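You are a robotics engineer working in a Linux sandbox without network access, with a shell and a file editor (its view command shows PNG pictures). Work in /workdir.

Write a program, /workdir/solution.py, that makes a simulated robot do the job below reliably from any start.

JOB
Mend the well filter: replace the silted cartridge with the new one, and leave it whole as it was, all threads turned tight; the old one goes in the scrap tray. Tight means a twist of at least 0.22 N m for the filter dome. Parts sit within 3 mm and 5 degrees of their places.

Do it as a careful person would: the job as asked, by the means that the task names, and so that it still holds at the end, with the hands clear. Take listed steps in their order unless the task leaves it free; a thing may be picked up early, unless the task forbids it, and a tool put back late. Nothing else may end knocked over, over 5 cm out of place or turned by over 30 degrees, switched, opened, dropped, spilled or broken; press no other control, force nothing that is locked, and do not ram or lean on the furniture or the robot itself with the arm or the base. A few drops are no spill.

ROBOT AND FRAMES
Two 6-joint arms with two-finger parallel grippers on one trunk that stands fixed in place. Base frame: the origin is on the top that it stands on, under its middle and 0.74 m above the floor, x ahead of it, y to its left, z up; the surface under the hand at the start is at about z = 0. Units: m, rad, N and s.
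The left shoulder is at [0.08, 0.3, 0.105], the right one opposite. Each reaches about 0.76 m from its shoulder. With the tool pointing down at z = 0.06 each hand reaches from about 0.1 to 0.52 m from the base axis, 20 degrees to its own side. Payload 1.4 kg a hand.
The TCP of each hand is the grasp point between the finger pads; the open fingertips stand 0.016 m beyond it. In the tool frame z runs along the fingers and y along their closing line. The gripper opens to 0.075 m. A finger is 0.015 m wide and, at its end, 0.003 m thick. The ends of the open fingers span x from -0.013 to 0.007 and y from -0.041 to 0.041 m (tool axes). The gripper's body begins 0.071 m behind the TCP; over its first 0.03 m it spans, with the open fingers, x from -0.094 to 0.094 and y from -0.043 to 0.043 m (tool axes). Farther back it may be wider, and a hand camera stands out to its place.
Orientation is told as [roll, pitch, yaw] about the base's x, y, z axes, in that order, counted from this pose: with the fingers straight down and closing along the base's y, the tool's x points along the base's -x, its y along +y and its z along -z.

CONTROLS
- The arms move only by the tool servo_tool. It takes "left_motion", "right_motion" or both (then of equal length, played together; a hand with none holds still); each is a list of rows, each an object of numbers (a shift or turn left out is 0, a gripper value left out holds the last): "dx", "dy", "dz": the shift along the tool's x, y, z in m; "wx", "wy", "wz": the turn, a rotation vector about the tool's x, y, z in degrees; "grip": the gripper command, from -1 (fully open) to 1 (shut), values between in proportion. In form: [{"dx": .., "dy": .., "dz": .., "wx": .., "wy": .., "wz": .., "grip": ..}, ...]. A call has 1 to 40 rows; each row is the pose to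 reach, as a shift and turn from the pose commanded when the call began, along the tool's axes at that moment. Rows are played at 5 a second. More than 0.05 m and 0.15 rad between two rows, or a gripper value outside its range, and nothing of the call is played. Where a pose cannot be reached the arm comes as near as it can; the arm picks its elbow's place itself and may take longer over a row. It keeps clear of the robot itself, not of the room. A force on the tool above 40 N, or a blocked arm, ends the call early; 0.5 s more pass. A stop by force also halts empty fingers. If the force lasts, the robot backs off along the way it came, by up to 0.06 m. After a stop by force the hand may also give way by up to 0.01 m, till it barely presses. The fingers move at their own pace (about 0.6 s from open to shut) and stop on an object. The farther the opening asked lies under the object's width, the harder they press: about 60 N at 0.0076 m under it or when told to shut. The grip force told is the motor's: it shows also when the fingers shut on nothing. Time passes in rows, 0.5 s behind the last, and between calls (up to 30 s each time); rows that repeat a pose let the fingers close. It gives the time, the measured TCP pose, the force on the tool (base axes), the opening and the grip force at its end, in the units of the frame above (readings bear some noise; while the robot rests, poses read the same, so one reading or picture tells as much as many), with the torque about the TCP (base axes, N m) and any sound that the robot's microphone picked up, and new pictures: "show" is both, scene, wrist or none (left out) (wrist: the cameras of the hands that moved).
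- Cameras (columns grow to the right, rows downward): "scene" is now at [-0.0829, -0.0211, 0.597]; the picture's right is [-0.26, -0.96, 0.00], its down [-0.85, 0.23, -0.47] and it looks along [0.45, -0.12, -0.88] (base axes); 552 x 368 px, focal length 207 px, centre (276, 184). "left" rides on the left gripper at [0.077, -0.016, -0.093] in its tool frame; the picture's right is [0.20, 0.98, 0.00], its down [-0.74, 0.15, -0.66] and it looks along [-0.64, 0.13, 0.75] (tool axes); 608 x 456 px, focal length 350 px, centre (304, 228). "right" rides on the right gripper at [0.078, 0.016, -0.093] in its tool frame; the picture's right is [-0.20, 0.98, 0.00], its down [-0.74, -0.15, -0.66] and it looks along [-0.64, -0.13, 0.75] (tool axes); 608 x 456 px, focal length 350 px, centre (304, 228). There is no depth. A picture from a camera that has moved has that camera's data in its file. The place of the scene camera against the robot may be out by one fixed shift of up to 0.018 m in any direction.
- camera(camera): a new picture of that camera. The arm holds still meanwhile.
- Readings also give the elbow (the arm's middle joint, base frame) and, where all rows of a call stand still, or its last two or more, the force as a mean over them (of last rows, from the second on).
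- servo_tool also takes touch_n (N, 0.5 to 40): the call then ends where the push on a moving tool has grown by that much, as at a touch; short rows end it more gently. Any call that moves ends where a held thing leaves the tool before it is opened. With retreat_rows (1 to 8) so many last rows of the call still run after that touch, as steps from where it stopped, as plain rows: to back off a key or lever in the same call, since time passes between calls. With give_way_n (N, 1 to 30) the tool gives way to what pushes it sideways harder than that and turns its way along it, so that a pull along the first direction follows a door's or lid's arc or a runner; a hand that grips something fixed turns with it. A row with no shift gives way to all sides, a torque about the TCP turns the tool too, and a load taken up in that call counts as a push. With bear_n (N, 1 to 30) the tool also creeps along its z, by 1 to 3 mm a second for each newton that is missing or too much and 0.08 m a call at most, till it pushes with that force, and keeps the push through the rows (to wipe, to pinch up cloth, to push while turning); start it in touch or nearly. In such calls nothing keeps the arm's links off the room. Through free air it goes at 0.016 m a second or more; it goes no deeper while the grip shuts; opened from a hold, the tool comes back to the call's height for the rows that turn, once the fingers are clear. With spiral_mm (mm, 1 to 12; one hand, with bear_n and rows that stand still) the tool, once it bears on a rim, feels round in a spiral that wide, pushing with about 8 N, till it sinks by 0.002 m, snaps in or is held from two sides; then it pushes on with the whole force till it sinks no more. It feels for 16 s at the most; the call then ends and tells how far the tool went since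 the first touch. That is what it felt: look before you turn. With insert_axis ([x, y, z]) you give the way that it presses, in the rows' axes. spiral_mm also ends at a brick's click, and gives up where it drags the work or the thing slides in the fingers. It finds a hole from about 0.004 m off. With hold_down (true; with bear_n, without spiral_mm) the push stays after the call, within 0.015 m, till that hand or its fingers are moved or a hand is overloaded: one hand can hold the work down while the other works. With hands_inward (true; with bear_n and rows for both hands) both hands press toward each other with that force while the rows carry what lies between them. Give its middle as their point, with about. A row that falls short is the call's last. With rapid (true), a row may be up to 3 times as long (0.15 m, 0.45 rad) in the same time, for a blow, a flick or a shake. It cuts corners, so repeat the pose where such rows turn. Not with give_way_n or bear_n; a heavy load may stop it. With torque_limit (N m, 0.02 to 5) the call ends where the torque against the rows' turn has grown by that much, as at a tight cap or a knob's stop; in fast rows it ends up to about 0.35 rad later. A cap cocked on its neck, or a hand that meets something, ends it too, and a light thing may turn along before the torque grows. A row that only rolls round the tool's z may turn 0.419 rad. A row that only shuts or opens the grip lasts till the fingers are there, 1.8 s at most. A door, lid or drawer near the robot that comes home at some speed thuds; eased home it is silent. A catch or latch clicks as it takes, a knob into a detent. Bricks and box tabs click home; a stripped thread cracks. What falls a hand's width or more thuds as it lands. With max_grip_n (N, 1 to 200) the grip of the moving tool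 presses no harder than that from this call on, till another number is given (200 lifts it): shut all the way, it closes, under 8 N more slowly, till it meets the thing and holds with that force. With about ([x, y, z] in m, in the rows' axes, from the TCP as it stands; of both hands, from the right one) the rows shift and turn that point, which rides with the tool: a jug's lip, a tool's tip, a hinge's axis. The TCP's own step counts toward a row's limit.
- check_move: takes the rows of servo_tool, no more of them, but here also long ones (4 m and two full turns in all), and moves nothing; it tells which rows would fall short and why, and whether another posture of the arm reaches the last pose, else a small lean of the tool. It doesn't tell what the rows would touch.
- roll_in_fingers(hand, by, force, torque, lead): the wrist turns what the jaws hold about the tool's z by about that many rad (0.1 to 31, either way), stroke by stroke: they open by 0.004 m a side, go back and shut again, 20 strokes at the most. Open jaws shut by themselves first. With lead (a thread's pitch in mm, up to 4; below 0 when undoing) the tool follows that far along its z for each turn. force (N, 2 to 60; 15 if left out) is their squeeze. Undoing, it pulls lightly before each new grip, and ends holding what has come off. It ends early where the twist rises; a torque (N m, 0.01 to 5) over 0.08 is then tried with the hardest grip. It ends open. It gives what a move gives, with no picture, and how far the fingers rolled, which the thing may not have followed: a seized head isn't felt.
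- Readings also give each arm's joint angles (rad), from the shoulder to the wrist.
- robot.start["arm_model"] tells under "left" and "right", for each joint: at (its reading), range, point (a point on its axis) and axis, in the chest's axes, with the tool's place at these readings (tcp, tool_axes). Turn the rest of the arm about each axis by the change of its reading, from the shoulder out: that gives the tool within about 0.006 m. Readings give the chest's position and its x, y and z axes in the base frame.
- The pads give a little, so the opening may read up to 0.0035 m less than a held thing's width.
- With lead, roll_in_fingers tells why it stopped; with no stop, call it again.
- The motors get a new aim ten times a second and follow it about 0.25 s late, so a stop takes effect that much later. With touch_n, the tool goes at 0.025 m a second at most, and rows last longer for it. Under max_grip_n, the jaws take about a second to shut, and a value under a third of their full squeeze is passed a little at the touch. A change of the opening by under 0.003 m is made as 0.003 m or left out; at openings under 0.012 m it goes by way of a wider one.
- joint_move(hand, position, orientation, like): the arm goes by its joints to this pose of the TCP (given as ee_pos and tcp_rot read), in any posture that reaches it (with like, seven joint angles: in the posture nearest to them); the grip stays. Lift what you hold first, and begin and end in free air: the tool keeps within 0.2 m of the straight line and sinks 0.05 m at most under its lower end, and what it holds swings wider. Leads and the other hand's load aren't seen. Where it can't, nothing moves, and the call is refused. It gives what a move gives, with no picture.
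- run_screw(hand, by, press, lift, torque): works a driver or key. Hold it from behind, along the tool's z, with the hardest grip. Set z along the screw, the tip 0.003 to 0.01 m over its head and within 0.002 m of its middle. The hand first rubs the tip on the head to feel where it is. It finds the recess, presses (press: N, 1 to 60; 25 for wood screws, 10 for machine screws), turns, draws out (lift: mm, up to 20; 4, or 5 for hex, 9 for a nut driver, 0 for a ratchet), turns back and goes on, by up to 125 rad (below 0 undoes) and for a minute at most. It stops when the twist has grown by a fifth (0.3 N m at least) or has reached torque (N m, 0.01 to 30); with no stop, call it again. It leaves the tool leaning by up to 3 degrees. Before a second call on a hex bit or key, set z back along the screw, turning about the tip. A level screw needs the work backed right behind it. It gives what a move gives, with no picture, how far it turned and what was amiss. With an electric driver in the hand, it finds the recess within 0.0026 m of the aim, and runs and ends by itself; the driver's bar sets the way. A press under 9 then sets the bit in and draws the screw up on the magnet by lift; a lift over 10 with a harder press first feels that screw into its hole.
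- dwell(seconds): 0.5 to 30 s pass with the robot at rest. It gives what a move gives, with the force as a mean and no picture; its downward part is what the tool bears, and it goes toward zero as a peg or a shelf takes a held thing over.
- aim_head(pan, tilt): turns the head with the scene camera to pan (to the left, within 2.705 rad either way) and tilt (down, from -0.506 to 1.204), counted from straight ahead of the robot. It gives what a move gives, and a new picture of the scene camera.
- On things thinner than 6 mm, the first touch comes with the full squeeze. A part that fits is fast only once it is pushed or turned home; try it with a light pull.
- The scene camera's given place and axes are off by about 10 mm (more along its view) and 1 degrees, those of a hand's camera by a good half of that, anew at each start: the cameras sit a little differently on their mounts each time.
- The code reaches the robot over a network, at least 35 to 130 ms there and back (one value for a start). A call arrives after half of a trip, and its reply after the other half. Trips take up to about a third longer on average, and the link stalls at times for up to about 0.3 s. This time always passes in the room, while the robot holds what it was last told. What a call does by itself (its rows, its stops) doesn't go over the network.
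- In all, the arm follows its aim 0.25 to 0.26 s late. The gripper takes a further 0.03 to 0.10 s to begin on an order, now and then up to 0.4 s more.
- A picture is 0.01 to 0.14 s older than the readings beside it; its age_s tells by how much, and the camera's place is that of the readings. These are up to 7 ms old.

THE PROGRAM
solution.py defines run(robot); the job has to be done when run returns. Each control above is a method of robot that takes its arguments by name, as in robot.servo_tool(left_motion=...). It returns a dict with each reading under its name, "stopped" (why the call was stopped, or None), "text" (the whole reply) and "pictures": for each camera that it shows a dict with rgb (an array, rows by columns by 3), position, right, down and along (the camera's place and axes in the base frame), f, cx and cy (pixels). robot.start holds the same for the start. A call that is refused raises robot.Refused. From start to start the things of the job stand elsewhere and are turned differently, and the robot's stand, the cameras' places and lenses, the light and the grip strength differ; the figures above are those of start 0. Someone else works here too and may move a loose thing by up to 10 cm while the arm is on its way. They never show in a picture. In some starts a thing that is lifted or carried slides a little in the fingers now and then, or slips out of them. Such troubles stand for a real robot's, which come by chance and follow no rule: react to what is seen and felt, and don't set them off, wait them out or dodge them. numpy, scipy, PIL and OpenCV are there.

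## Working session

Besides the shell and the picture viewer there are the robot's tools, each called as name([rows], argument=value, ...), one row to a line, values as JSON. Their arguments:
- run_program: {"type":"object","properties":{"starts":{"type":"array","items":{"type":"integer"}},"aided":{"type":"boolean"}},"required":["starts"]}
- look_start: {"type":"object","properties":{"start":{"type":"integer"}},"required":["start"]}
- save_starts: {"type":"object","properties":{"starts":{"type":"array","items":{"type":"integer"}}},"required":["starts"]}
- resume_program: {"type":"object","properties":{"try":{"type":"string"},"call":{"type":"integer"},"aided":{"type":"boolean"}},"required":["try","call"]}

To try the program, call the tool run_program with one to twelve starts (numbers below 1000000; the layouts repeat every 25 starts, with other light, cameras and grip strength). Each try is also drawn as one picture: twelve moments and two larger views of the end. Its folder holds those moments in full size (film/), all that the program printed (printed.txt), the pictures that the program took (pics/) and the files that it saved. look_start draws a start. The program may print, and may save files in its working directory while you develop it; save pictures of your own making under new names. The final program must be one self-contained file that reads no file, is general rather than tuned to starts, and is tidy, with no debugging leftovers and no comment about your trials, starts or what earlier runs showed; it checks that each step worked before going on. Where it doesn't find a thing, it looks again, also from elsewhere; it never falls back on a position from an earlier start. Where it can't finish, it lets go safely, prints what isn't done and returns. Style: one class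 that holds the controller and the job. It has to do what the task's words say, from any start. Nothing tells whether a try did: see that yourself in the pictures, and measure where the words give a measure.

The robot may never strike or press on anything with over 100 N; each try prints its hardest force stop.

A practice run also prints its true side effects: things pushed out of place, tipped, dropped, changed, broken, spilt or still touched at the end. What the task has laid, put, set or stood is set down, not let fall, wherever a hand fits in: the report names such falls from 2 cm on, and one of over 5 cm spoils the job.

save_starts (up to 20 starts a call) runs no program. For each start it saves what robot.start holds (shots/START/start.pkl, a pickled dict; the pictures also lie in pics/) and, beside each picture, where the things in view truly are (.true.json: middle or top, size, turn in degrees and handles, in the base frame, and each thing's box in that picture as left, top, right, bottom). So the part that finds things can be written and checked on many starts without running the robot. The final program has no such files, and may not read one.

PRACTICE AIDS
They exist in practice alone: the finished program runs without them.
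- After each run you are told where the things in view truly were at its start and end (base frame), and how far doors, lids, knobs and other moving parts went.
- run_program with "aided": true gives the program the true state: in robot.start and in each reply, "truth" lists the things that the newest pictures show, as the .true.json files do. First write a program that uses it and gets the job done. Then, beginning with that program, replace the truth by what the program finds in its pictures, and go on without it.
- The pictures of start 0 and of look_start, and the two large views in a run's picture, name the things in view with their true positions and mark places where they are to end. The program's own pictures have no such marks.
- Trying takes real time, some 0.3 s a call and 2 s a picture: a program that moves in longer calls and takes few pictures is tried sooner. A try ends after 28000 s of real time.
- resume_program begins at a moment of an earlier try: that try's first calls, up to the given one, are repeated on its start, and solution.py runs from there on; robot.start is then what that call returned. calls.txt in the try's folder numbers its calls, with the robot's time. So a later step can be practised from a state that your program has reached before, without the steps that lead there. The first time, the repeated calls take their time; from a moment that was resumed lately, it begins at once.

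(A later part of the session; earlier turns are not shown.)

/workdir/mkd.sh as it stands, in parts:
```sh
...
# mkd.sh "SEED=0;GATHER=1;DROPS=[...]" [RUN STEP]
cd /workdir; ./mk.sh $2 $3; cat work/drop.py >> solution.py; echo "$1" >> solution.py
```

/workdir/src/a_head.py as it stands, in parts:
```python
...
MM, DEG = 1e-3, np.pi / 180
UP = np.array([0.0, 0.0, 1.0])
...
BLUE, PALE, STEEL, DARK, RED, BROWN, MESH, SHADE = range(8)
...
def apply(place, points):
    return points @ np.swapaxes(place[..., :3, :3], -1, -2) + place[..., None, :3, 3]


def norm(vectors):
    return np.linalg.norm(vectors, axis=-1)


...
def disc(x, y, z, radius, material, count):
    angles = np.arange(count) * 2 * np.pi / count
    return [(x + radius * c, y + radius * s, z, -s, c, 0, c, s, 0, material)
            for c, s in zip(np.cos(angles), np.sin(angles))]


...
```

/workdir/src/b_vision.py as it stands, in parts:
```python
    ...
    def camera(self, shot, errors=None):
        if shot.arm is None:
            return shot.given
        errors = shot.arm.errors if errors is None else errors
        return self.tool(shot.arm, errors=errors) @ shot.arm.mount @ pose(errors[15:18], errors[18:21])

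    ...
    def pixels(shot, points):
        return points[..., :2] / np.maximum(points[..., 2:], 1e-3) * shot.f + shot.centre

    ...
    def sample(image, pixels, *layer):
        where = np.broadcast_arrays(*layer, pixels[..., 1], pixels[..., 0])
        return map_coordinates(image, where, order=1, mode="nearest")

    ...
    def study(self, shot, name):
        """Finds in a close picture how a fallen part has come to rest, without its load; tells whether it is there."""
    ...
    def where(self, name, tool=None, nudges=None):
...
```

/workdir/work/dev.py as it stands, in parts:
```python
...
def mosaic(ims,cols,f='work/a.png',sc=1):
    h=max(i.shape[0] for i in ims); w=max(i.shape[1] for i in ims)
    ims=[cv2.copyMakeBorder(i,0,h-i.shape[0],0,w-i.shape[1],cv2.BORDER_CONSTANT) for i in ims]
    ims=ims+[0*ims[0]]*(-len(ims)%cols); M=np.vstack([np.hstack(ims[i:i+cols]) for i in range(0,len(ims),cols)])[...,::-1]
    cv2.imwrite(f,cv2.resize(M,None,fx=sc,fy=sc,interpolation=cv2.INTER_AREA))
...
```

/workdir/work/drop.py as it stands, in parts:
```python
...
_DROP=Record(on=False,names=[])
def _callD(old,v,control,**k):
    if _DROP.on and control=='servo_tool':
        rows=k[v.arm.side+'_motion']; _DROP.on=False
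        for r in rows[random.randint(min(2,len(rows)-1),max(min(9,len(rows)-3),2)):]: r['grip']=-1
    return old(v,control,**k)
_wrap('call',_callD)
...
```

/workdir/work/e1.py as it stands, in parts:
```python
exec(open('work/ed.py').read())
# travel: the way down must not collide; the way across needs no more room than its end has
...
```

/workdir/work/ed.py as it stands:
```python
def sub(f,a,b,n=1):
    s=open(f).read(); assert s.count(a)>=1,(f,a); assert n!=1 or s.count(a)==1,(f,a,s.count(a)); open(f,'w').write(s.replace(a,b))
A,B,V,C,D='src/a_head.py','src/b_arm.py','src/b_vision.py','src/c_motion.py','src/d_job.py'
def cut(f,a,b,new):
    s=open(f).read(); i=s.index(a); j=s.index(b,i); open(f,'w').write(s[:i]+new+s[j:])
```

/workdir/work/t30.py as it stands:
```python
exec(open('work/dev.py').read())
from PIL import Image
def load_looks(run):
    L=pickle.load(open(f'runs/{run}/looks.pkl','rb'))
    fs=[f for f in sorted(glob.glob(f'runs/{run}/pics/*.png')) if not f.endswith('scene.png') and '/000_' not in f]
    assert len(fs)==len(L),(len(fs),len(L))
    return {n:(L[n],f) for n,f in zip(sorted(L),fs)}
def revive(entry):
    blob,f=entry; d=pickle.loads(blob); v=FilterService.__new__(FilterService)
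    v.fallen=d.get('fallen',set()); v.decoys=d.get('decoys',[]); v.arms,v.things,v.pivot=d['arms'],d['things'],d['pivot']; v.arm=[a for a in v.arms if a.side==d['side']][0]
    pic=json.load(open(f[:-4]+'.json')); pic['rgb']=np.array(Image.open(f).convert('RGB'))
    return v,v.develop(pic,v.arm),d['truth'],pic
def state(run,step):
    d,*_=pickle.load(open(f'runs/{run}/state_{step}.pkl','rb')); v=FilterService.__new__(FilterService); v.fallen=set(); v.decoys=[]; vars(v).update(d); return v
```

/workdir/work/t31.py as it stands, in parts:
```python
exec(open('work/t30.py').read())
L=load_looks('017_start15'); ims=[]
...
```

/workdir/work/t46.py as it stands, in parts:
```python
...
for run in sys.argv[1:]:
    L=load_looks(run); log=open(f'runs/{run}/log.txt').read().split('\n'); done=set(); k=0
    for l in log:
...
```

View /workdir/work/a.png

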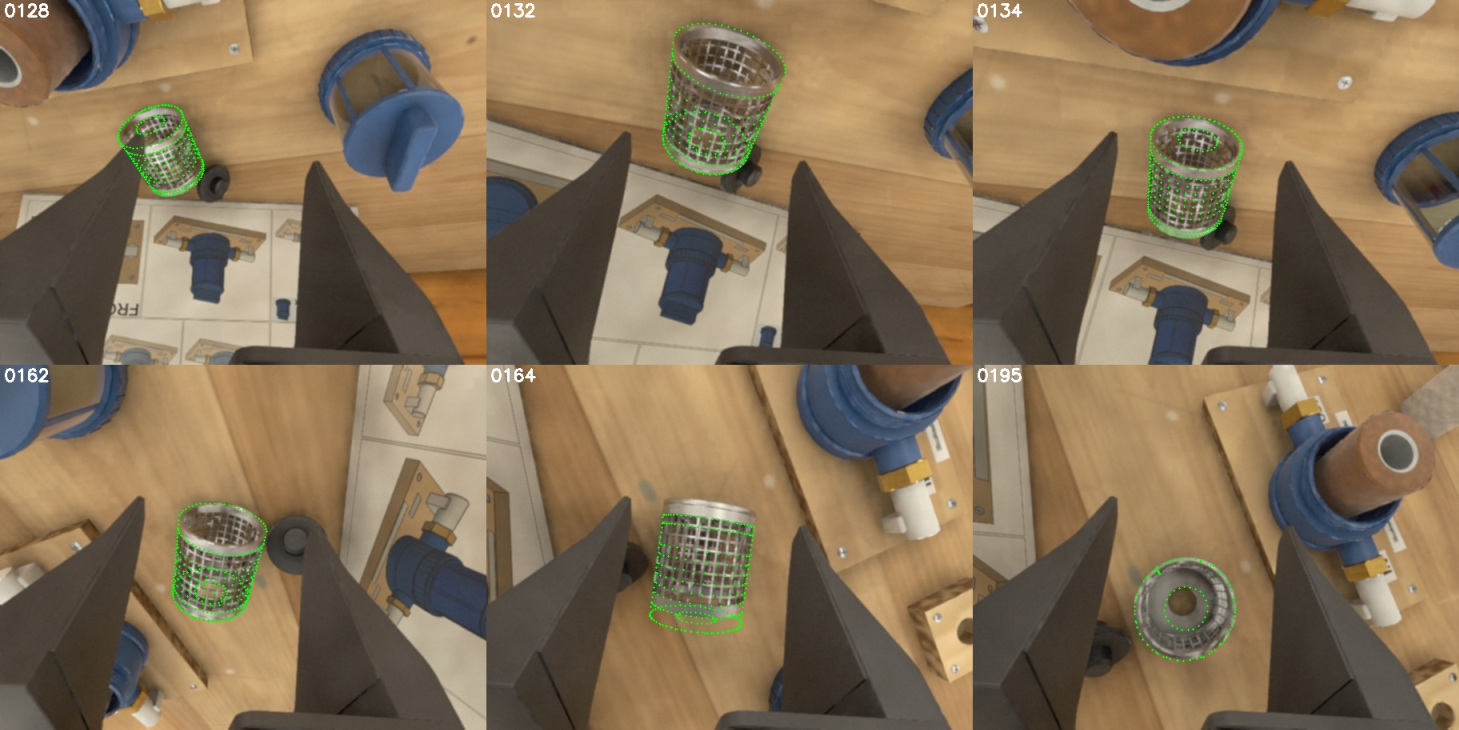

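```bash
cd /workdir && python - <<'E'
exec(open('work/ed.py').read())
sub('work/drop.py','''        for r in rows[random.randint(min(2,len(rows)-1),max(min(9,len(rows)-3),2)):]: r['grip']=-1
''','''        n=random.randint(min(3,len(rows)-1),max(min(11,len(rows)-3),3)); rows[:]=rows[:n+1]+[dict(rows[min(n,len(rows)-1)])]
        for r in rows[max(n-1,0):]: r['grip']=-1
        r=old(v,control,**k); r['stopped']='left'; _DROP.n=len(rows); return r
''')
E
cat > work/t113.py <<'E'
exec(open('work/t30.py').read())
import re
ims=[]
for run in sys.argv[1:]:
    L=load_looks(run); log=open(f'runs/{run}/log.txt').read()
    for m in re.finditer(r'^(\d+)\s+study screen True',log,re.M):
        n=int(m.group(1)); v,shot,truth,pic=revive(L[n]); v.study(shot,'screen'); place=v.where('screen')
        eye=np.linalg.inv(place)@v.camera(shot); toward=eye[:3,3]-0.03*UP; out=[]
        for r in (17,20,23):
            ring=np.array(disc(0,0,60*(toward[2]>0),r,SHADE,90))[:,:3]*MM; px=v.pixels(shot,apply(np.linalg.inv(eye),ring))
            l=v.sample(shot.light,px); d=abs(l-np.roll(l,2)); out.append(np.percentile(d,[50,70]))
        c=px.mean(0).astype(int); im=cv2.getRectSubPix(pic['rgb'],(110,110),c.astype(float)); im=cv2.resize(im,None,fx=2,fy=2,interpolation=cv2.INTER_CUBIC)
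        for u in (px[::6]-c+55)*2: cv2.circle(im,u.round().astype(int),1,(0,255,0),-1)
        cv2.putText(im,f"{run[-3:]} {n} c{abs(toward[2])/norm(toward):.2f}",(2,14),0,0.5,(255,255,0),1)
        cv2.putText(im,' '.join(f"{o[0]*100:.0f}/{o[1]*100:.0f}" for o in out),(2,212),0,0.55,(255,255,0),2); ims.append(im)
mosaic(ims,7)
E
python work/t113.py 054_start149 054_start135
```

```text
(no output)
```

View /workdir/work/a.png

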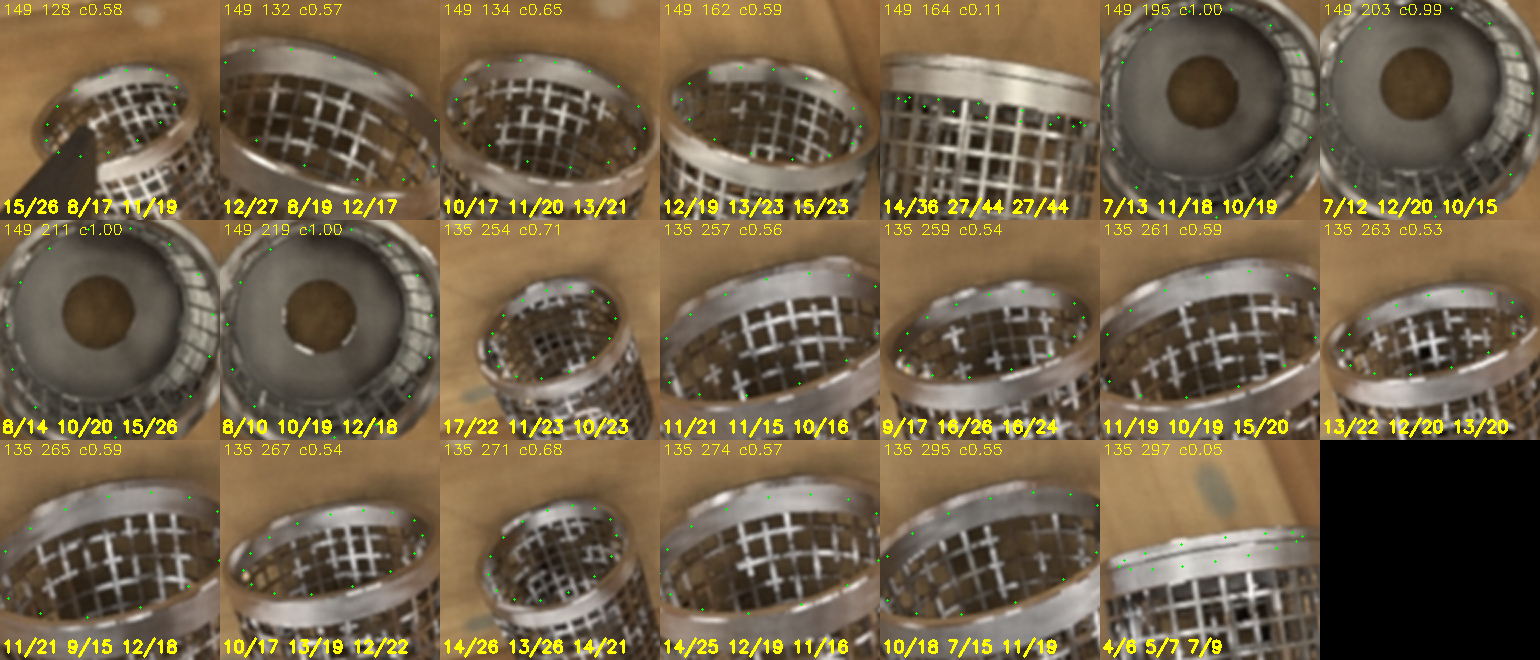

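```bash
cd /workdir && ls && ls src work | head -200 && wc -l src/*.py && cat mk.sh mkd.sh
```

```text
chk.sh
lg.sh
lq.sh
mk.sh
mkd.sh
pics
runs
shots
solution.py
src
start0
work
src:
a_head.py
b_arm.py
b_vision.py
c_motion.py
d_job.py

work:
a.png
b.png
ba0.pkl
ba1.pkl
ba_005_start0.pkl
ba_010_start1.pkl
ba_010_start15.pkl
ba_010_start2.pkl
ba_010_start22.pkl
ba_010_start25.pkl
ba_010_start4.pkl
ba_in.pkl
bun.png
debug.py
dev.py
drop.py
e1.py
e2.py
e3.py
e4.py
e5.py
e50.py
e51.py
e52.py
e6.py
e61.py
e65.py
e66.py
e69.py
e7.py
e8.py
e9.py
ed.py
fit0.py
held.pkl
hook_test.py
kin.py
lib0.py
lib1.py
lib2.py
m0.png
m1.png
m12.png
m16.png
m4.png
m8.png
meas.py
mos.py
o0.txt
o1.txt
o2.txt
res.py
scr.png
sfm.py
solution_017.py
src_024
src_027
src_031
src_034
src_040
src_041
src_043
src_046
src_053
summ.py
t1.py
t10.py
t100.py
t101.py
t102.py
t103.py
t11.py
t110.py
t111.py
t112.py
t113.py
t12.py
t13.py
t14.py
t15.py
t16.py
t17.py
t18.py
t19.py
t2.py
t20.py
t21.py
t22.py
t23.py
t24.py
t25.py
t3.py
t30.py
t31.py
t32.py
t33.py
t34.py
t35.py
t36.py
t37.py
t38.py
t4.py
t40.py
t41.py
t42.py
t43.py
t44.py
t45.py
t46.py
t46_027_start52.pkl
t46_027_start63.pkl
t47.py
t48.py
t49.py
t5.py
t50.py
t51.py
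t52.py
t53.py
t54.py
t55.py
t6.py
t60.py
t61.py
t62.py
t63.py
t64.pkl
t64.py
t65.py
t66.py
t67.py
t68.py
t69.py
t7.py
t70.py
t8.py
t80.py
t81.py
t82.py
t83.py
t84.py
t85.py
t86.py
t9.py
t90.py
t91.py
t92.py
t93.py
t94.py
t95.py
t96.py
t97.py
t98.py
t99.py
tune.py
v005.pkl
v008.pkl
v_a.png
v_park.png
v_room.png
v_wall.png
  288 src/a_head.py
  156 src/b_arm.py
  326 src/b_vision.py
  280 src/c_motion.py
  556 src/d_job.py
 1606 total
#!/bin/bash
cd /workdir
if [ "$1" = final ]; then cat src/*.py > solution.py; else cat src/*.py work/debug.py | sed 's/^        if any(matched\[name\] < MATCHED/        self.clarity = matched\n&/; s/^        if score > 0.08:/        self.score = score\n&/; s/^        return score > 0.25/        self.scores = [round(float(f[0]), 2) for f in finds]\n&/' > solution.py; [ -n "$1" ] && echo "RESUME=('$1','$2')" >> solution.py; fi
python -m pyflakes solution.py 2>/dev/null | grep -v "imported but\|redefinition\|RESUME\|never used" ; python -c "import ast;ast.parse(open('solution.py').read())"
#!/bin/bash
# mkd.sh "SEED=0;GATHER=1;DROPS=[...]" [RUN STEP]
cd /workdir; ./mk.sh $2 $3; cat work/drop.py >> solution.py; echo "$1" >> solution.py
```

```bash
cd /workdir && cat src/a_head.py src/b_arm.py
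```

```text
"""Replaces the cartridge of a well filter.

The dome is unscrewed and set aside, and so is the screen with its bung. The silted
cartridge goes into the scrap tray, the new one takes its seat, and screen and dome
go back on. The scene camera finds things roughly. The hand cameras fit the things'
outlines, and the same fit estimates how far each arm truly is from where its motors
read it. Poses are 4 x 4 matrices in the base frame; a thing's origin is its foot.
"""
from contextlib import suppress
from types import SimpleNamespace as Record

import cv2
import numpy as np
from scipy.linalg import block_diag
from scipy.ndimage import map_coordinates
from scipy.spatial import ConvexHull
from scipy.spatial.transform import Rotation

MM, DEG = 1e-3, np.pi / 180
UP = np.array([0.0, 0.0, 1.0])
DOWNWARD = np.diag([-1.0, 1.0, -1.0, 1.0])
JOINTS = [0, 1, 3, 4, 5, 6]
BLUE, PALE, STEEL, DARK, RED, BROWN, MESH, SHADE = range(8)


# ---------------------------------------------------------------- rigid motions

def pose(shift=(0, 0, 0), turn=(0, 0, 0)):
    """The 4 x 4 pose of a shift and a rotation vector."""
    result = np.eye(4)
    result[:3, :3] = cv2.Rodrigues(np.array(turn, float))[0]
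    result[:3, 3] = shift
    return result


def framed(position, axes):
    """The pose with this position and these three axes."""
    result = pose(position)
    result[:3, :3] = Rotation.from_matrix(np.transpose(axes)).as_matrix()
    return result


def camera_pose(picture):
    return framed(picture["position"], [picture[axis] for axis in ("right", "down", "along")])


def upright(point, yaw=0.0):
    return pose(point, yaw * UP)


def raised(place, height):
    return pose(height * UP) @ place


def turned(place, turn, pivot):
    """A pose turned by a rotation vector about a point."""
    return pose(pivot, turn) @ pose(-np.asarray(pivot)) @ place


def gap(start, end):
    """The shift and the rotation vector from one pose to another."""
    turn = Rotation.from_matrix(end[:3, :3] @ start[:3, :3].T).as_rotvec()
    return end[:3, 3] - start[:3, 3], turn


def blend(start, end, share):
    shift, turn = gap(start, end)
    return pose(shift * share) @ turned(start, turn * share, start[:3, 3])


def between(start, end, step):
    """Even steps on the straight way from one pose to another."""
    shift, turn = gap(start, end)
    count = int(max(norm(shift) / step, norm(turn) / 0.11)) + 1
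    return [blend(start, end, k / count) for k in range(1, count + 1)]


def direction(heading):
    return np.array([np.cos(heading), np.sin(heading), 0])


def hand_pose(point, heading, tilt):
    """The tool at a point, with its fingers tilted from straight down toward a heading."""
    return upright(point, heading) @ pose(turn=(0, -tilt, 0)) @ DOWNWARD


def apply(place, points):
    return points @ np.swapaxes(place[..., :3, :3], -1, -2) + place[..., None, :3, 3]


def norm(vectors):
    return np.linalg.norm(vectors, axis=-1)


def wrap(angle, period=2 * np.pi):
    return (angle + period / 2) % period - period / 2


def align(yaw, near):
    """Of the two headings along a line with this yaw, the one nearer to a given one."""
    return near + wrap(yaw - near, np.pi)


def yaw_of(place):
    """The direction at right angles to a pose's y axis, seen from above."""
    return np.arctan2(-place[0, 1], place[1, 1])


def lean_of(place, heading):
    """How far a pose's z axis leans from straight up toward a heading."""
    return np.arctan2(place[:3, 2] @ direction(heading), place[2, 2])


def is_upright(place):
    return place[2, 2] > 0.95


def spun(place, like):
    """A pose turned about its own z axis till its y axis follows that of another."""
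    return place @ pose(turn=yaw_of(np.linalg.inv(place) @ like) * UP)


def ramp(values, low, high):
    return np.clip((values - low) / (high - low), 0, 1)


def grid(*axes):
    return np.stack(np.meshgrid(*axes, indexing="ij"), -1).reshape(-1, len(axes))


def span(half, step):
    return np.arange(-round(half / step), round(half / step) + 1) * step


def standing(rows):
    """Upright poses from rows of x, y, z and yaw."""
    result = np.tile(np.eye(4), (len(rows), 1, 1))
    result[:, :3, :3] = Rotation.from_rotvec(rows[:, 3:] * UP).as_matrix()
    result[:, :3, 3] = rows[:, :3]
    return result


# ---------------------------------------------------------------- shapes (in mm)

def box(xs, ys, zs):
    return grid(xs, ys, zs)


def prism(radius, bottom, top, count=24):
    angles = np.arange(count) * 2 * np.pi / count
    return np.array([(radius * np.cos(a), radius * np.sin(a), z) for a in angles for z in (bottom, top)])


def line(start, end, outward, material, step=3.0):
    """Edge samples: point, tangent, outward direction and the material inside."""
    start, end = np.array(start, float), np.array(end, float)
    count = max(2, int(norm(end - start) / step))
    tangent = (end - start) / norm(end - start)
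    return [(*(start + (end - start) * (k + 0.5) / count), *tangent, *outward, material) for k in range(count)]


def polygon(corners, material, step=3.0):
    corners = np.array(corners, float)
    samples = []
    for start, end in zip(corners, np.roll(corners, 1, 0)):
        outward = (start + end) / 2 - corners.mean(0)
        samples += line(start, end, outward / norm(outward), material, step)
    return samples


def plate(x, y, z, length, width, material, step=3.0):
    signs = (1, 1), (1, -1), (-1, -1), (-1, 1)
    return polygon([(x + i * length / 2, y + j * width / 2, z) for i, j in signs], material, step)


def disc(x, y, z, radius, material, count):
    angles = np.arange(count) * 2 * np.pi / count
    return [(x + radius * c, y + radius * s, z, -s, c, 0, c, s, 0, material)
            for c, s in zip(np.cos(angles), np.sin(angles))]


def drum(radius, bottom, top, material, ends=(-1, 1), step=3.0):
    """Silhouette samples of a cylinder: radius, height, share of the arc, end and material."""
    heights = np.arange(bottom + step / 2, top, step)
    shares = np.linspace(-0.92, 0.92, int(2.9 * radius / step))
    return ([(radius, z, side, 0, material) for z in heights for side in (-1, 1)]
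            + [(radius, top if end > 0 else bottom, share, end, material) for end in ends for share in shares])


def arc(radius, height):
    """Samples of the near half of a ring round a cylinder."""
    return [(radius, height, share, 2, SHADE) for _, _, share, _, _ in drum(radius, 0, 0, SHADE, [1])]


def shape(solids, edges=(), drums=(), wall=0, grip=0, reach=0, stride=8, period=0):
    """A thing as convex solids, fixed edges and silhouettes that move with the eye.

    Where the edges top a wall of some height, those that face the eye drop to its foot.
    grip is the height at which the thing is held, and reach how far beyond the TCP that
    point lies. stride is the step of a search for the thing, and period the turn in
    degrees after which it looks the same, 0 for a round one.
    """
    edges, drums, corners = np.reshape(edges, (-1, 10)), np.reshape(drums, (-1, 5)), np.vstack(solids) * MM
    planes = [np.unique(ConvexHull(np.multiply(s, MM)).equations.round(7), axis=0) for s in solids]
    return Record(planes=planes, corners=corners, radius=norm(corners[:, :2]).max(), height=corners[:, 2].max(),
                  wall=wall * MM, grip=grip * MM * UP, reach=reach * MM, stride=stride * MM, period=period * DEG,
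                  edges=edges[:, :9] * ([MM] * 3 + [1] * 6), drums=drums[:, :4] * [MM, MM, 1, 1],
                  material=np.r_[edges[:, 9], drums[:, 4]].astype(int))


def outline(form, eyes):
    """Points, tangents and outward directions of a shape's edges, seen from each eye."""
    radius, height, share, end = form.drums.T
    x, y, z = eyes.T[:, :, None]
    half = np.arccos(np.minimum(radius / np.hypot(x, y), 1))
    angle = np.arctan2(y, x) + np.where(np.sign(z - height) == end, np.pi + share * (np.pi - half), share * half)
    c, s, level = np.cos(angle), np.sin(angle), np.sign(abs(end))
    columns = radius * c, radius * s, height, -s * level, c * level, 1 - level, c, s, end
    fixed = np.repeat(form.edges[None], len(eyes), 0)
    fixed[..., 2] -= form.wall * (((eyes[:, None] - fixed[..., :3]) * fixed[..., 6:]).sum(-1) > 0)
    return np.split(np.concatenate([fixed, np.stack(np.broadcast_arrays(*columns), -1)], 1), 3, -1)


def resting(form, tilt):
    """The pose of a shape that rests on the bench at a tilt, with its middle over the origin."""
    place = pose(turn=(0, tilt, 0))
    return pose((-np.sin(tilt) * form.height / 2, 0, -apply(place, form.corners)[:, 2].min())) @ place


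def distance(form, points):
    """A lower bound of the distance from points, in the shape's frame, to its solids."""
    return np.min([(points @ p[:, :3].T + p[:, 3]).max(-1) for p in form.planes], 0)


def blocks(form, eye, points, shrink=0.8 * MM):
    """Whether the shape lies between the eye and each of the points."""
    blocked = np.zeros(len(points), bool)
    for planes in form.planes:
        start = planes[:, :3] @ eye + planes[:, 3] + shrink
        rate = (points - eye) @ planes[:, :3].T + 1e-12
        crossing = -start / rate
        blocked |= np.where(rate < 0, crossing, 0).max(1).clip(0) < np.where(rate > 0, crossing, 1).min(1).clip(max=1)
    return blocked


def cartridge(material, core):
    return shape([prism(24, 0, 68.8)], disc(0, 0, 68.7, *core, 24) + disc(0, 0, 68.2, 23.9, SHADE, 36),
                 drum(23.9, 1, 67.8, material), grip=58)


def finger_section(z, back, outer):
    return box((back, 7), (0, outer), (z,))


SHAPES = {
    "filter": shape(
        [box((-110, 110), (-60, 60), (0, 14)), prism(41, 14, 50), prism(35, 50, 63),
         box((-106, 106), (-12, 12), (20, 47)), box((-226, -154), (-60, 10), (0, 22))],
        plate(0, -52, 14, 130, 12.2, PALE) + [s for x in (-72, 72) for s in plate(x, -32, 14, 26.2, 12.2, PALE)]
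        + [s for x in (-98, 98) for y in (-48, 48) for s in disc(x, y, 14, 3.9, STEEL, 10)],
        drum(43.6, 14.5, 15, BLUE, [-1]) + drum(41.1, 22, 49.7, BLUE, [1]) + drum(34.1, 63, 63.5, BLUE, [1]),
        stride=10, period=360),
    "dome": shape(
        [prism(41, 0, 14), prism(35.8, 14, 75), box((-26, 26), (-6, 6), (75, 96))],
        plate(0, 0, 95.3, 54.1, 12, SHADE) + plate(0, 0, 76.8, 54.6, 12.4, SHADE),
        drum(41.5, 2, 12, BLUE, []) + drum(41, 12, 12.6, BLUE, [1]) + drum(35.8, 70.1, 74.1, BLUE), grip=97),
    "screen": shape([prism(28.2, 0, 60)], disc(0, 0, 59.8, 28.2, STEEL, 48) + disc(0, 0, 60, 12, SHADE, 24),
                    arc(28, 5) + arc(28, 52) + [s for k in range(6) for s in arc(27.5, 17.5 + 5.6 * k)[::2]]
                    + drum(27.9, 0, 59.8, MESH), grip=50),
    "bung": shape([prism(8, 0, 12), prism(22, 12, 16), prism(9, 16, 32)], (),
                  arc(21.8, 16.3) + arc(9, 31) + drum(8.8, 0.5, 11, DARK, [-1], 1.5)
                  + drum(21.75, 11.4, 16.1, DARK) + drum(9.1, 16, 31.3, DARK, [1], 1), grip=28, reach=8, stride=6),
    "old cartridge": cartridge(BROWN, (12, STEEL)),
    "new cartridge": cartridge(PALE, (9.5, DARK)),
    "tray": shape([box((-95, 95), (-70, 70), (0, 35))],
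                  [s for s in plate(0, 0, 35, 188, 138, RED, 5) if abs(s[0]) < 83 or abs(s[1]) < 58],
                  wall=34, stride=22, period=180),
    "leaflet": shape([np.vstack([box((-210, 210), (-97, 97), (0,)), box((-210, 210), (45, 60), (265,))])],
                     polygon([(-210, -96, 0), (210, -96, 0), (210, 55, 265), (-210, 55, 265)], PALE, 30),
                     stride=35, period=360),
    "wall": shape([box((-2000, 2000), (500, 2000), (0, 1000))]),  # in the filter's frame
    "finger": shape(
        [np.vstack([finger_section(15, -3, 2), finger_section(-10, -25, 6)]),
         np.vstack([finger_section(-10, -25, 6), finger_section(-55, -55, 23), finger_section(-71, -55, 27)])],
        line((7.3, 2.5, 12), (7.35, 5.3, -4), (0, 1, 0), DARK, 2) + line((7.75, 9.3, -20), (8, 19.5, -45), (0, 1, 0), DARK)
        + line((-6.7, -0.5, 11), (-29.2, 0.3, -15), (0, -1, 0), DARK)
        + line((5.4, 0.7, 16), (5.4, 2.3, 16), (1, 0, 1), DARK, 0.25)),
}


# Heights of the parts' feet in the filter, and what each must clear to come off.
SEATS = {"dome": 0.053, "screen": 0.04, "bung": 0.089, "old cartridge": 0.028, "new cartridge": 0.028}
CLEAR_HEIGHT = {"dome": 0.122, "screen": 0.098, "bung": 0.101, "old cartridge": 0.064, "new cartridge": 0.064}
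WIDTHS = {"dome": 0.0125, "screen": 0.055, "bung": 0.017, "old cartridge": 0.046, "new cartridge": 0.046}
SQUEEZE = {"dome": 200, "screen": 50, "bung": 40, "old cartridge": 45, "new cartridge": 45}
LEAD, THREAD_ANGLE = 3 * MM / (2 * np.pi), 6 * np.pi
THREAD_START = SEATS["dome"] + LEAD * THREAD_ANGLE
TIGHT = 0.9  # N m as the motors read it, which leaves room for their friction

# The tilts in degrees at which a part comes to rest after a fall, and from which a hand can right it.
RESTS = {"screen": (0, 90), "bung": (0, 41), "old cartridge": (0, 90), "new cartridge": (0, 90)}

# The score from which a search counts as a find, the share of an outline that a fit has to
# match where that isn't half, and the extra room left round roughly known things.
CLEARLY = {"filter": 0.33, "leaflet": 0.35, "tray": 0.45, "new cartridge": 0.65, "old cartridge": 0.3,
           "dome": 0.3, "screen": 0.3, "bung": 0.4}
MATCHED = {"screen": 0.43, "filter": 0.75}
DOUBT = {"leaflet": 20 * MM, "wall": 10 * MM, "tray": 5 * MM}

# How far a thing may be from its recorded pose: shifts along and turns about its own axes.
FIXED = np.full(6, 1e-5)
SEATED = np.r_[1.5 * MM, 1.5 * MM, 1.5 * MM, 1 * DEG, 1 * DEG, 1e-5]
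TURNING = np.r_[1 * MM, 1 * MM, 1 * MM, 0.3 * DEG, 0.3 * DEG, 2 * DEG]
LOOSE = np.r_[4 * MM, 4 * MM, 1e-5, 1e-5, 1e-5, 2 * DEG]

# Calibration views of the filter: swing and tilt in degrees, distance behind it and height.
VIEWS = [(0, 15, 0.07, 0.2), (40, 10, 0.07, 0.18), (70, 5, 0.06, 0.18), (0, 25, 0.07, 0.18),
         (-40, 10, 0.07, 0.18), (-70, 5, 0.06, 0.18), (0, 10, 0.04, 0.19)]
SWINGS = np.array([0, 15, -15, 30, -30, 50, -50, 70, -70, 90, -90]) * DEG
TILTS = np.array([10, 3, 16, 19, 22, 25, 28, 34, 40, -5]) * DEG
RANGE = 0.6  # how far from its stand an arm works
ELBOW_BEND = 45 * DEG  # a straighter arm strays from where its motors read it
ARMS_APART = 37 * MM  # any closer, and the robot itself holds the arm back

ROW = "dx", "dy", "dz", "wx", "wy", "wz"
FRICTION = np.array([0.04, 0.1, 0.15, 0.5, 0.4, 0.55]) * DEG
POLE = np.c_[np.linspace((0, 0, 0.01), (-0.16, 0, 0.31), 10), [0.055] + [0.028] * 9]
TRUNK = np.c_[np.linspace((0, 0, 0), (0, 0, 0.4), 14), np.full(14, 0.03)]

# Spheres round the gripper's body, camera and wrist, in the tool frame: x, y, z and radius.
HAND = np.vstack([np.c_[grid((-78, -39, 0, 39, 78), (-27, 27), (-88,)), np.full(10, 19)],
                  [(80, 0, -100, 34), (40, 0, -115, 25), (-44, 0, -125, 45), (-44, 0, -175, 45)]]) * MM
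FINGER = np.array([(1, 1, 13, 4), (-3, 2, 3, 6), (-16, 3, -12, 8), (0, 5, -14, 7), (-32, 8, -32, 10),
                   (-3, 8, -32, 9), (-45, 14, -55, 14), (-8, 14, -55, 14)]) * MM

# Standard deviations of an arm's errors: joint offsets, sag, its stand, its camera's
# mount, and what is left over at one posture.
ARM_SPREAD = np.r_[[2 * DEG] * 6, [1 * DEG] * 3, 15 * MM, 15 * MM, 6 * MM, 0.5 * DEG, 0.5 * DEG, 3 * DEG,
                   [4.5 * MM] * 3, [0.6 * DEG] * 3, [0.7 * MM] * 3, [0.2 * DEG] * 3]


class FilterService:
    """The controller of the robot and the steps of the job."""

    def __init__(self, robot):
        self.robot = robot
        self.pivot = np.zeros(3)
        self.things, self.fallen, self.decoys = {}, set(), []
        self.arms = [self.describe_arm(side) for side in ("left", "right")]
        self.gaze, self.overviews = robot.start["head pan, tilt"], []
        self.take_readings(robot.start)
        for arm in self.arms:
            arm.aim, arm.sense = arm.q, np.zeros(6)

    # ------------------------------------------------------------ the arms and their errors

    def describe_arm(self, side):
        start = self.robot.start
        model, chest = start["arm_model"][side], framed(start["chest position"], start["chest axes"])
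        axes = np.array(model["axis"])[JOINTS] @ chest[:3, :3].T
        zero, limits = np.array(model["at"])[JOINTS], np.array(model["range"])[JOINTS].T
        limits[0, 2] = ELBOW_BEND
        return Record(side=side, zero=zero, q=zero, rest=zero, limits=limits,
                      points=apply(chest, np.array(model["point"])[JOINTS]), axes=axes / norm(axes)[:, None],
                      tcp=chest @ framed(model["tcp"], model["tool_axes"]),
                      mount=np.linalg.inv(self.reading(start, side)) @ camera_pose(start["pictures"][side]),
                      errors=np.zeros(len(ARM_SPREAD)), cov=np.diag(ARM_SPREAD ** 2), calibrated=False)

    @staticmethod
    def reading(reply, side):
        turn = Rotation.from_euler("xyz", reply[side + "_tcp_rot"]).as_rotvec()
        return pose(reply[side + "_ee_pos"], turn) @ DOWNWARD

    def take_readings(self, reply):
        """Takes over the joint angles; what was learnt of a posture fades as the arm leaves it."""
        self.reply = reply
        for arm in self.arms:
            angles = np.array(reply[arm.side + "_joint angles"])[JOINTS]
            q = self.correct(arm, angles, self.chain(arm, angles)[0], self.reading(reply, arm.side))
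            keep = np.r_[np.ones(21), np.full(6, np.exp(-norm(q - arm.q) / 0.5))]
            arm.errors = arm.errors * keep
            arm.cov = arm.cov * np.outer(keep, keep) + np.diag((1 - keep ** 2) * ARM_SPREAD ** 2)
            arm.q, arm.width = q, reply[arm.side + "_grip_width"]

    @staticmethod
    def chain(arm, q):
        """The tool's pose at these joint angles, with a point on each joint's axis and the axes."""
        place, points, axes = np.eye(4), [], []
        for point, axis, angle in zip(arm.points, arm.axes, q - arm.zero):
            points.append(place[:3, :3] @ point + place[:3, 3])
            axes.append(place[:3, :3] @ axis)
            link = pose(point, axis * angle)
            link[:3, 3] -= link[:3, :3] @ point
            place = place @ link
        return place @ arm.tcp, np.array(points), np.array(axes)

    def correct(self, arm, q, now, goal):
        """One Newton step of the joints that takes the tool from one pose toward another."""
        tool, points, axes = self.chain(arm, q)
        jacobian = np.vstack([np.cross(axes, tool[:3, 3] - points).T, 0.2 * axes.T])
        shift, turn = gap(now, goal)
        step = jacobian.T @ np.linalg.solve(jacobian @ jacobian.T + 1e-6 * np.eye(6), np.r_[shift, 0.2 * turn])
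        return q + step * min(1, 0.5 / (abs(step).max() + 1e-9))

    def stand(self, arm, errors=None):
        """Where this arm's base frame truly lies, with the filter taken as fixed."""
        errors = arm.errors if errors is None else errors
        return turned(pose(errors[9:12]), errors[12:15], self.pivot)

    def tool(self, arm=None, q=None, errors=None):
        """The true pose of an arm's tool."""
        arm = arm or self.arm
        q, errors = arm.q if q is None else q, arm.errors if errors is None else errors
        tool, points, axes = self.chain(arm, q)
        levers = np.cross(axes, tool[:3, 3] - points)[:, 2] / 0.3
        true_q = q + errors[:6] + np.r_[0, errors[6:9], 0, 0] * levers
        return self.stand(arm, errors) @ self.chain(arm, true_q)[0] @ pose(errors[21:24], errors[24:27])

    def solve(self, arm, goal, q=None):
        """The joint angles that bring the tool truly to a pose, or None."""
        q = arm.q if q is None else q
        back = np.linalg.inv(self.stand(arm))
        for _ in range(16):
            q, before = self.correct(arm, q, back @ self.tool(arm, q), back @ goal), q
            if abs(q - before).max() < 2e-3:
                return q
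        return None

    def fingers(self, arm, width=None):
        """The poses of the two fingers in the tool frame; one is the other's mirror image."""
        finger = pose((0, (arm.width if width is None else width) / 2, 0))
        return finger, np.diag([1.0, -1, 1, 1]) @ finger

    def spheres(self, arm, q, width=None):
        """Centres and radii of spheres that cover an arm and its hand."""
        tool, (_, points, axes) = self.tool(arm, q), self.chain(arm, q)
        crook = points[2] + 0.24 * np.cross(points[3] - points[2], axes[2])
        bones = (points[1], points[2], 7), (crook, points[3], 7), (points[4], points[5], 2)
        links = apply(self.stand(arm), np.vstack([np.linspace(*bone) for bone in bones]))
        hand = np.vstack([HAND[:, :3]] + [apply(f, FINGER[:, :3]) for f in self.fingers(arm, width)])
        radii = np.r_[np.full(len(links), 42 * MM), HAND[:, 3], FINGER[:, 3], FINGER[:, 3]]
        return np.vstack([links, apply(tool, hand)]), radii
```

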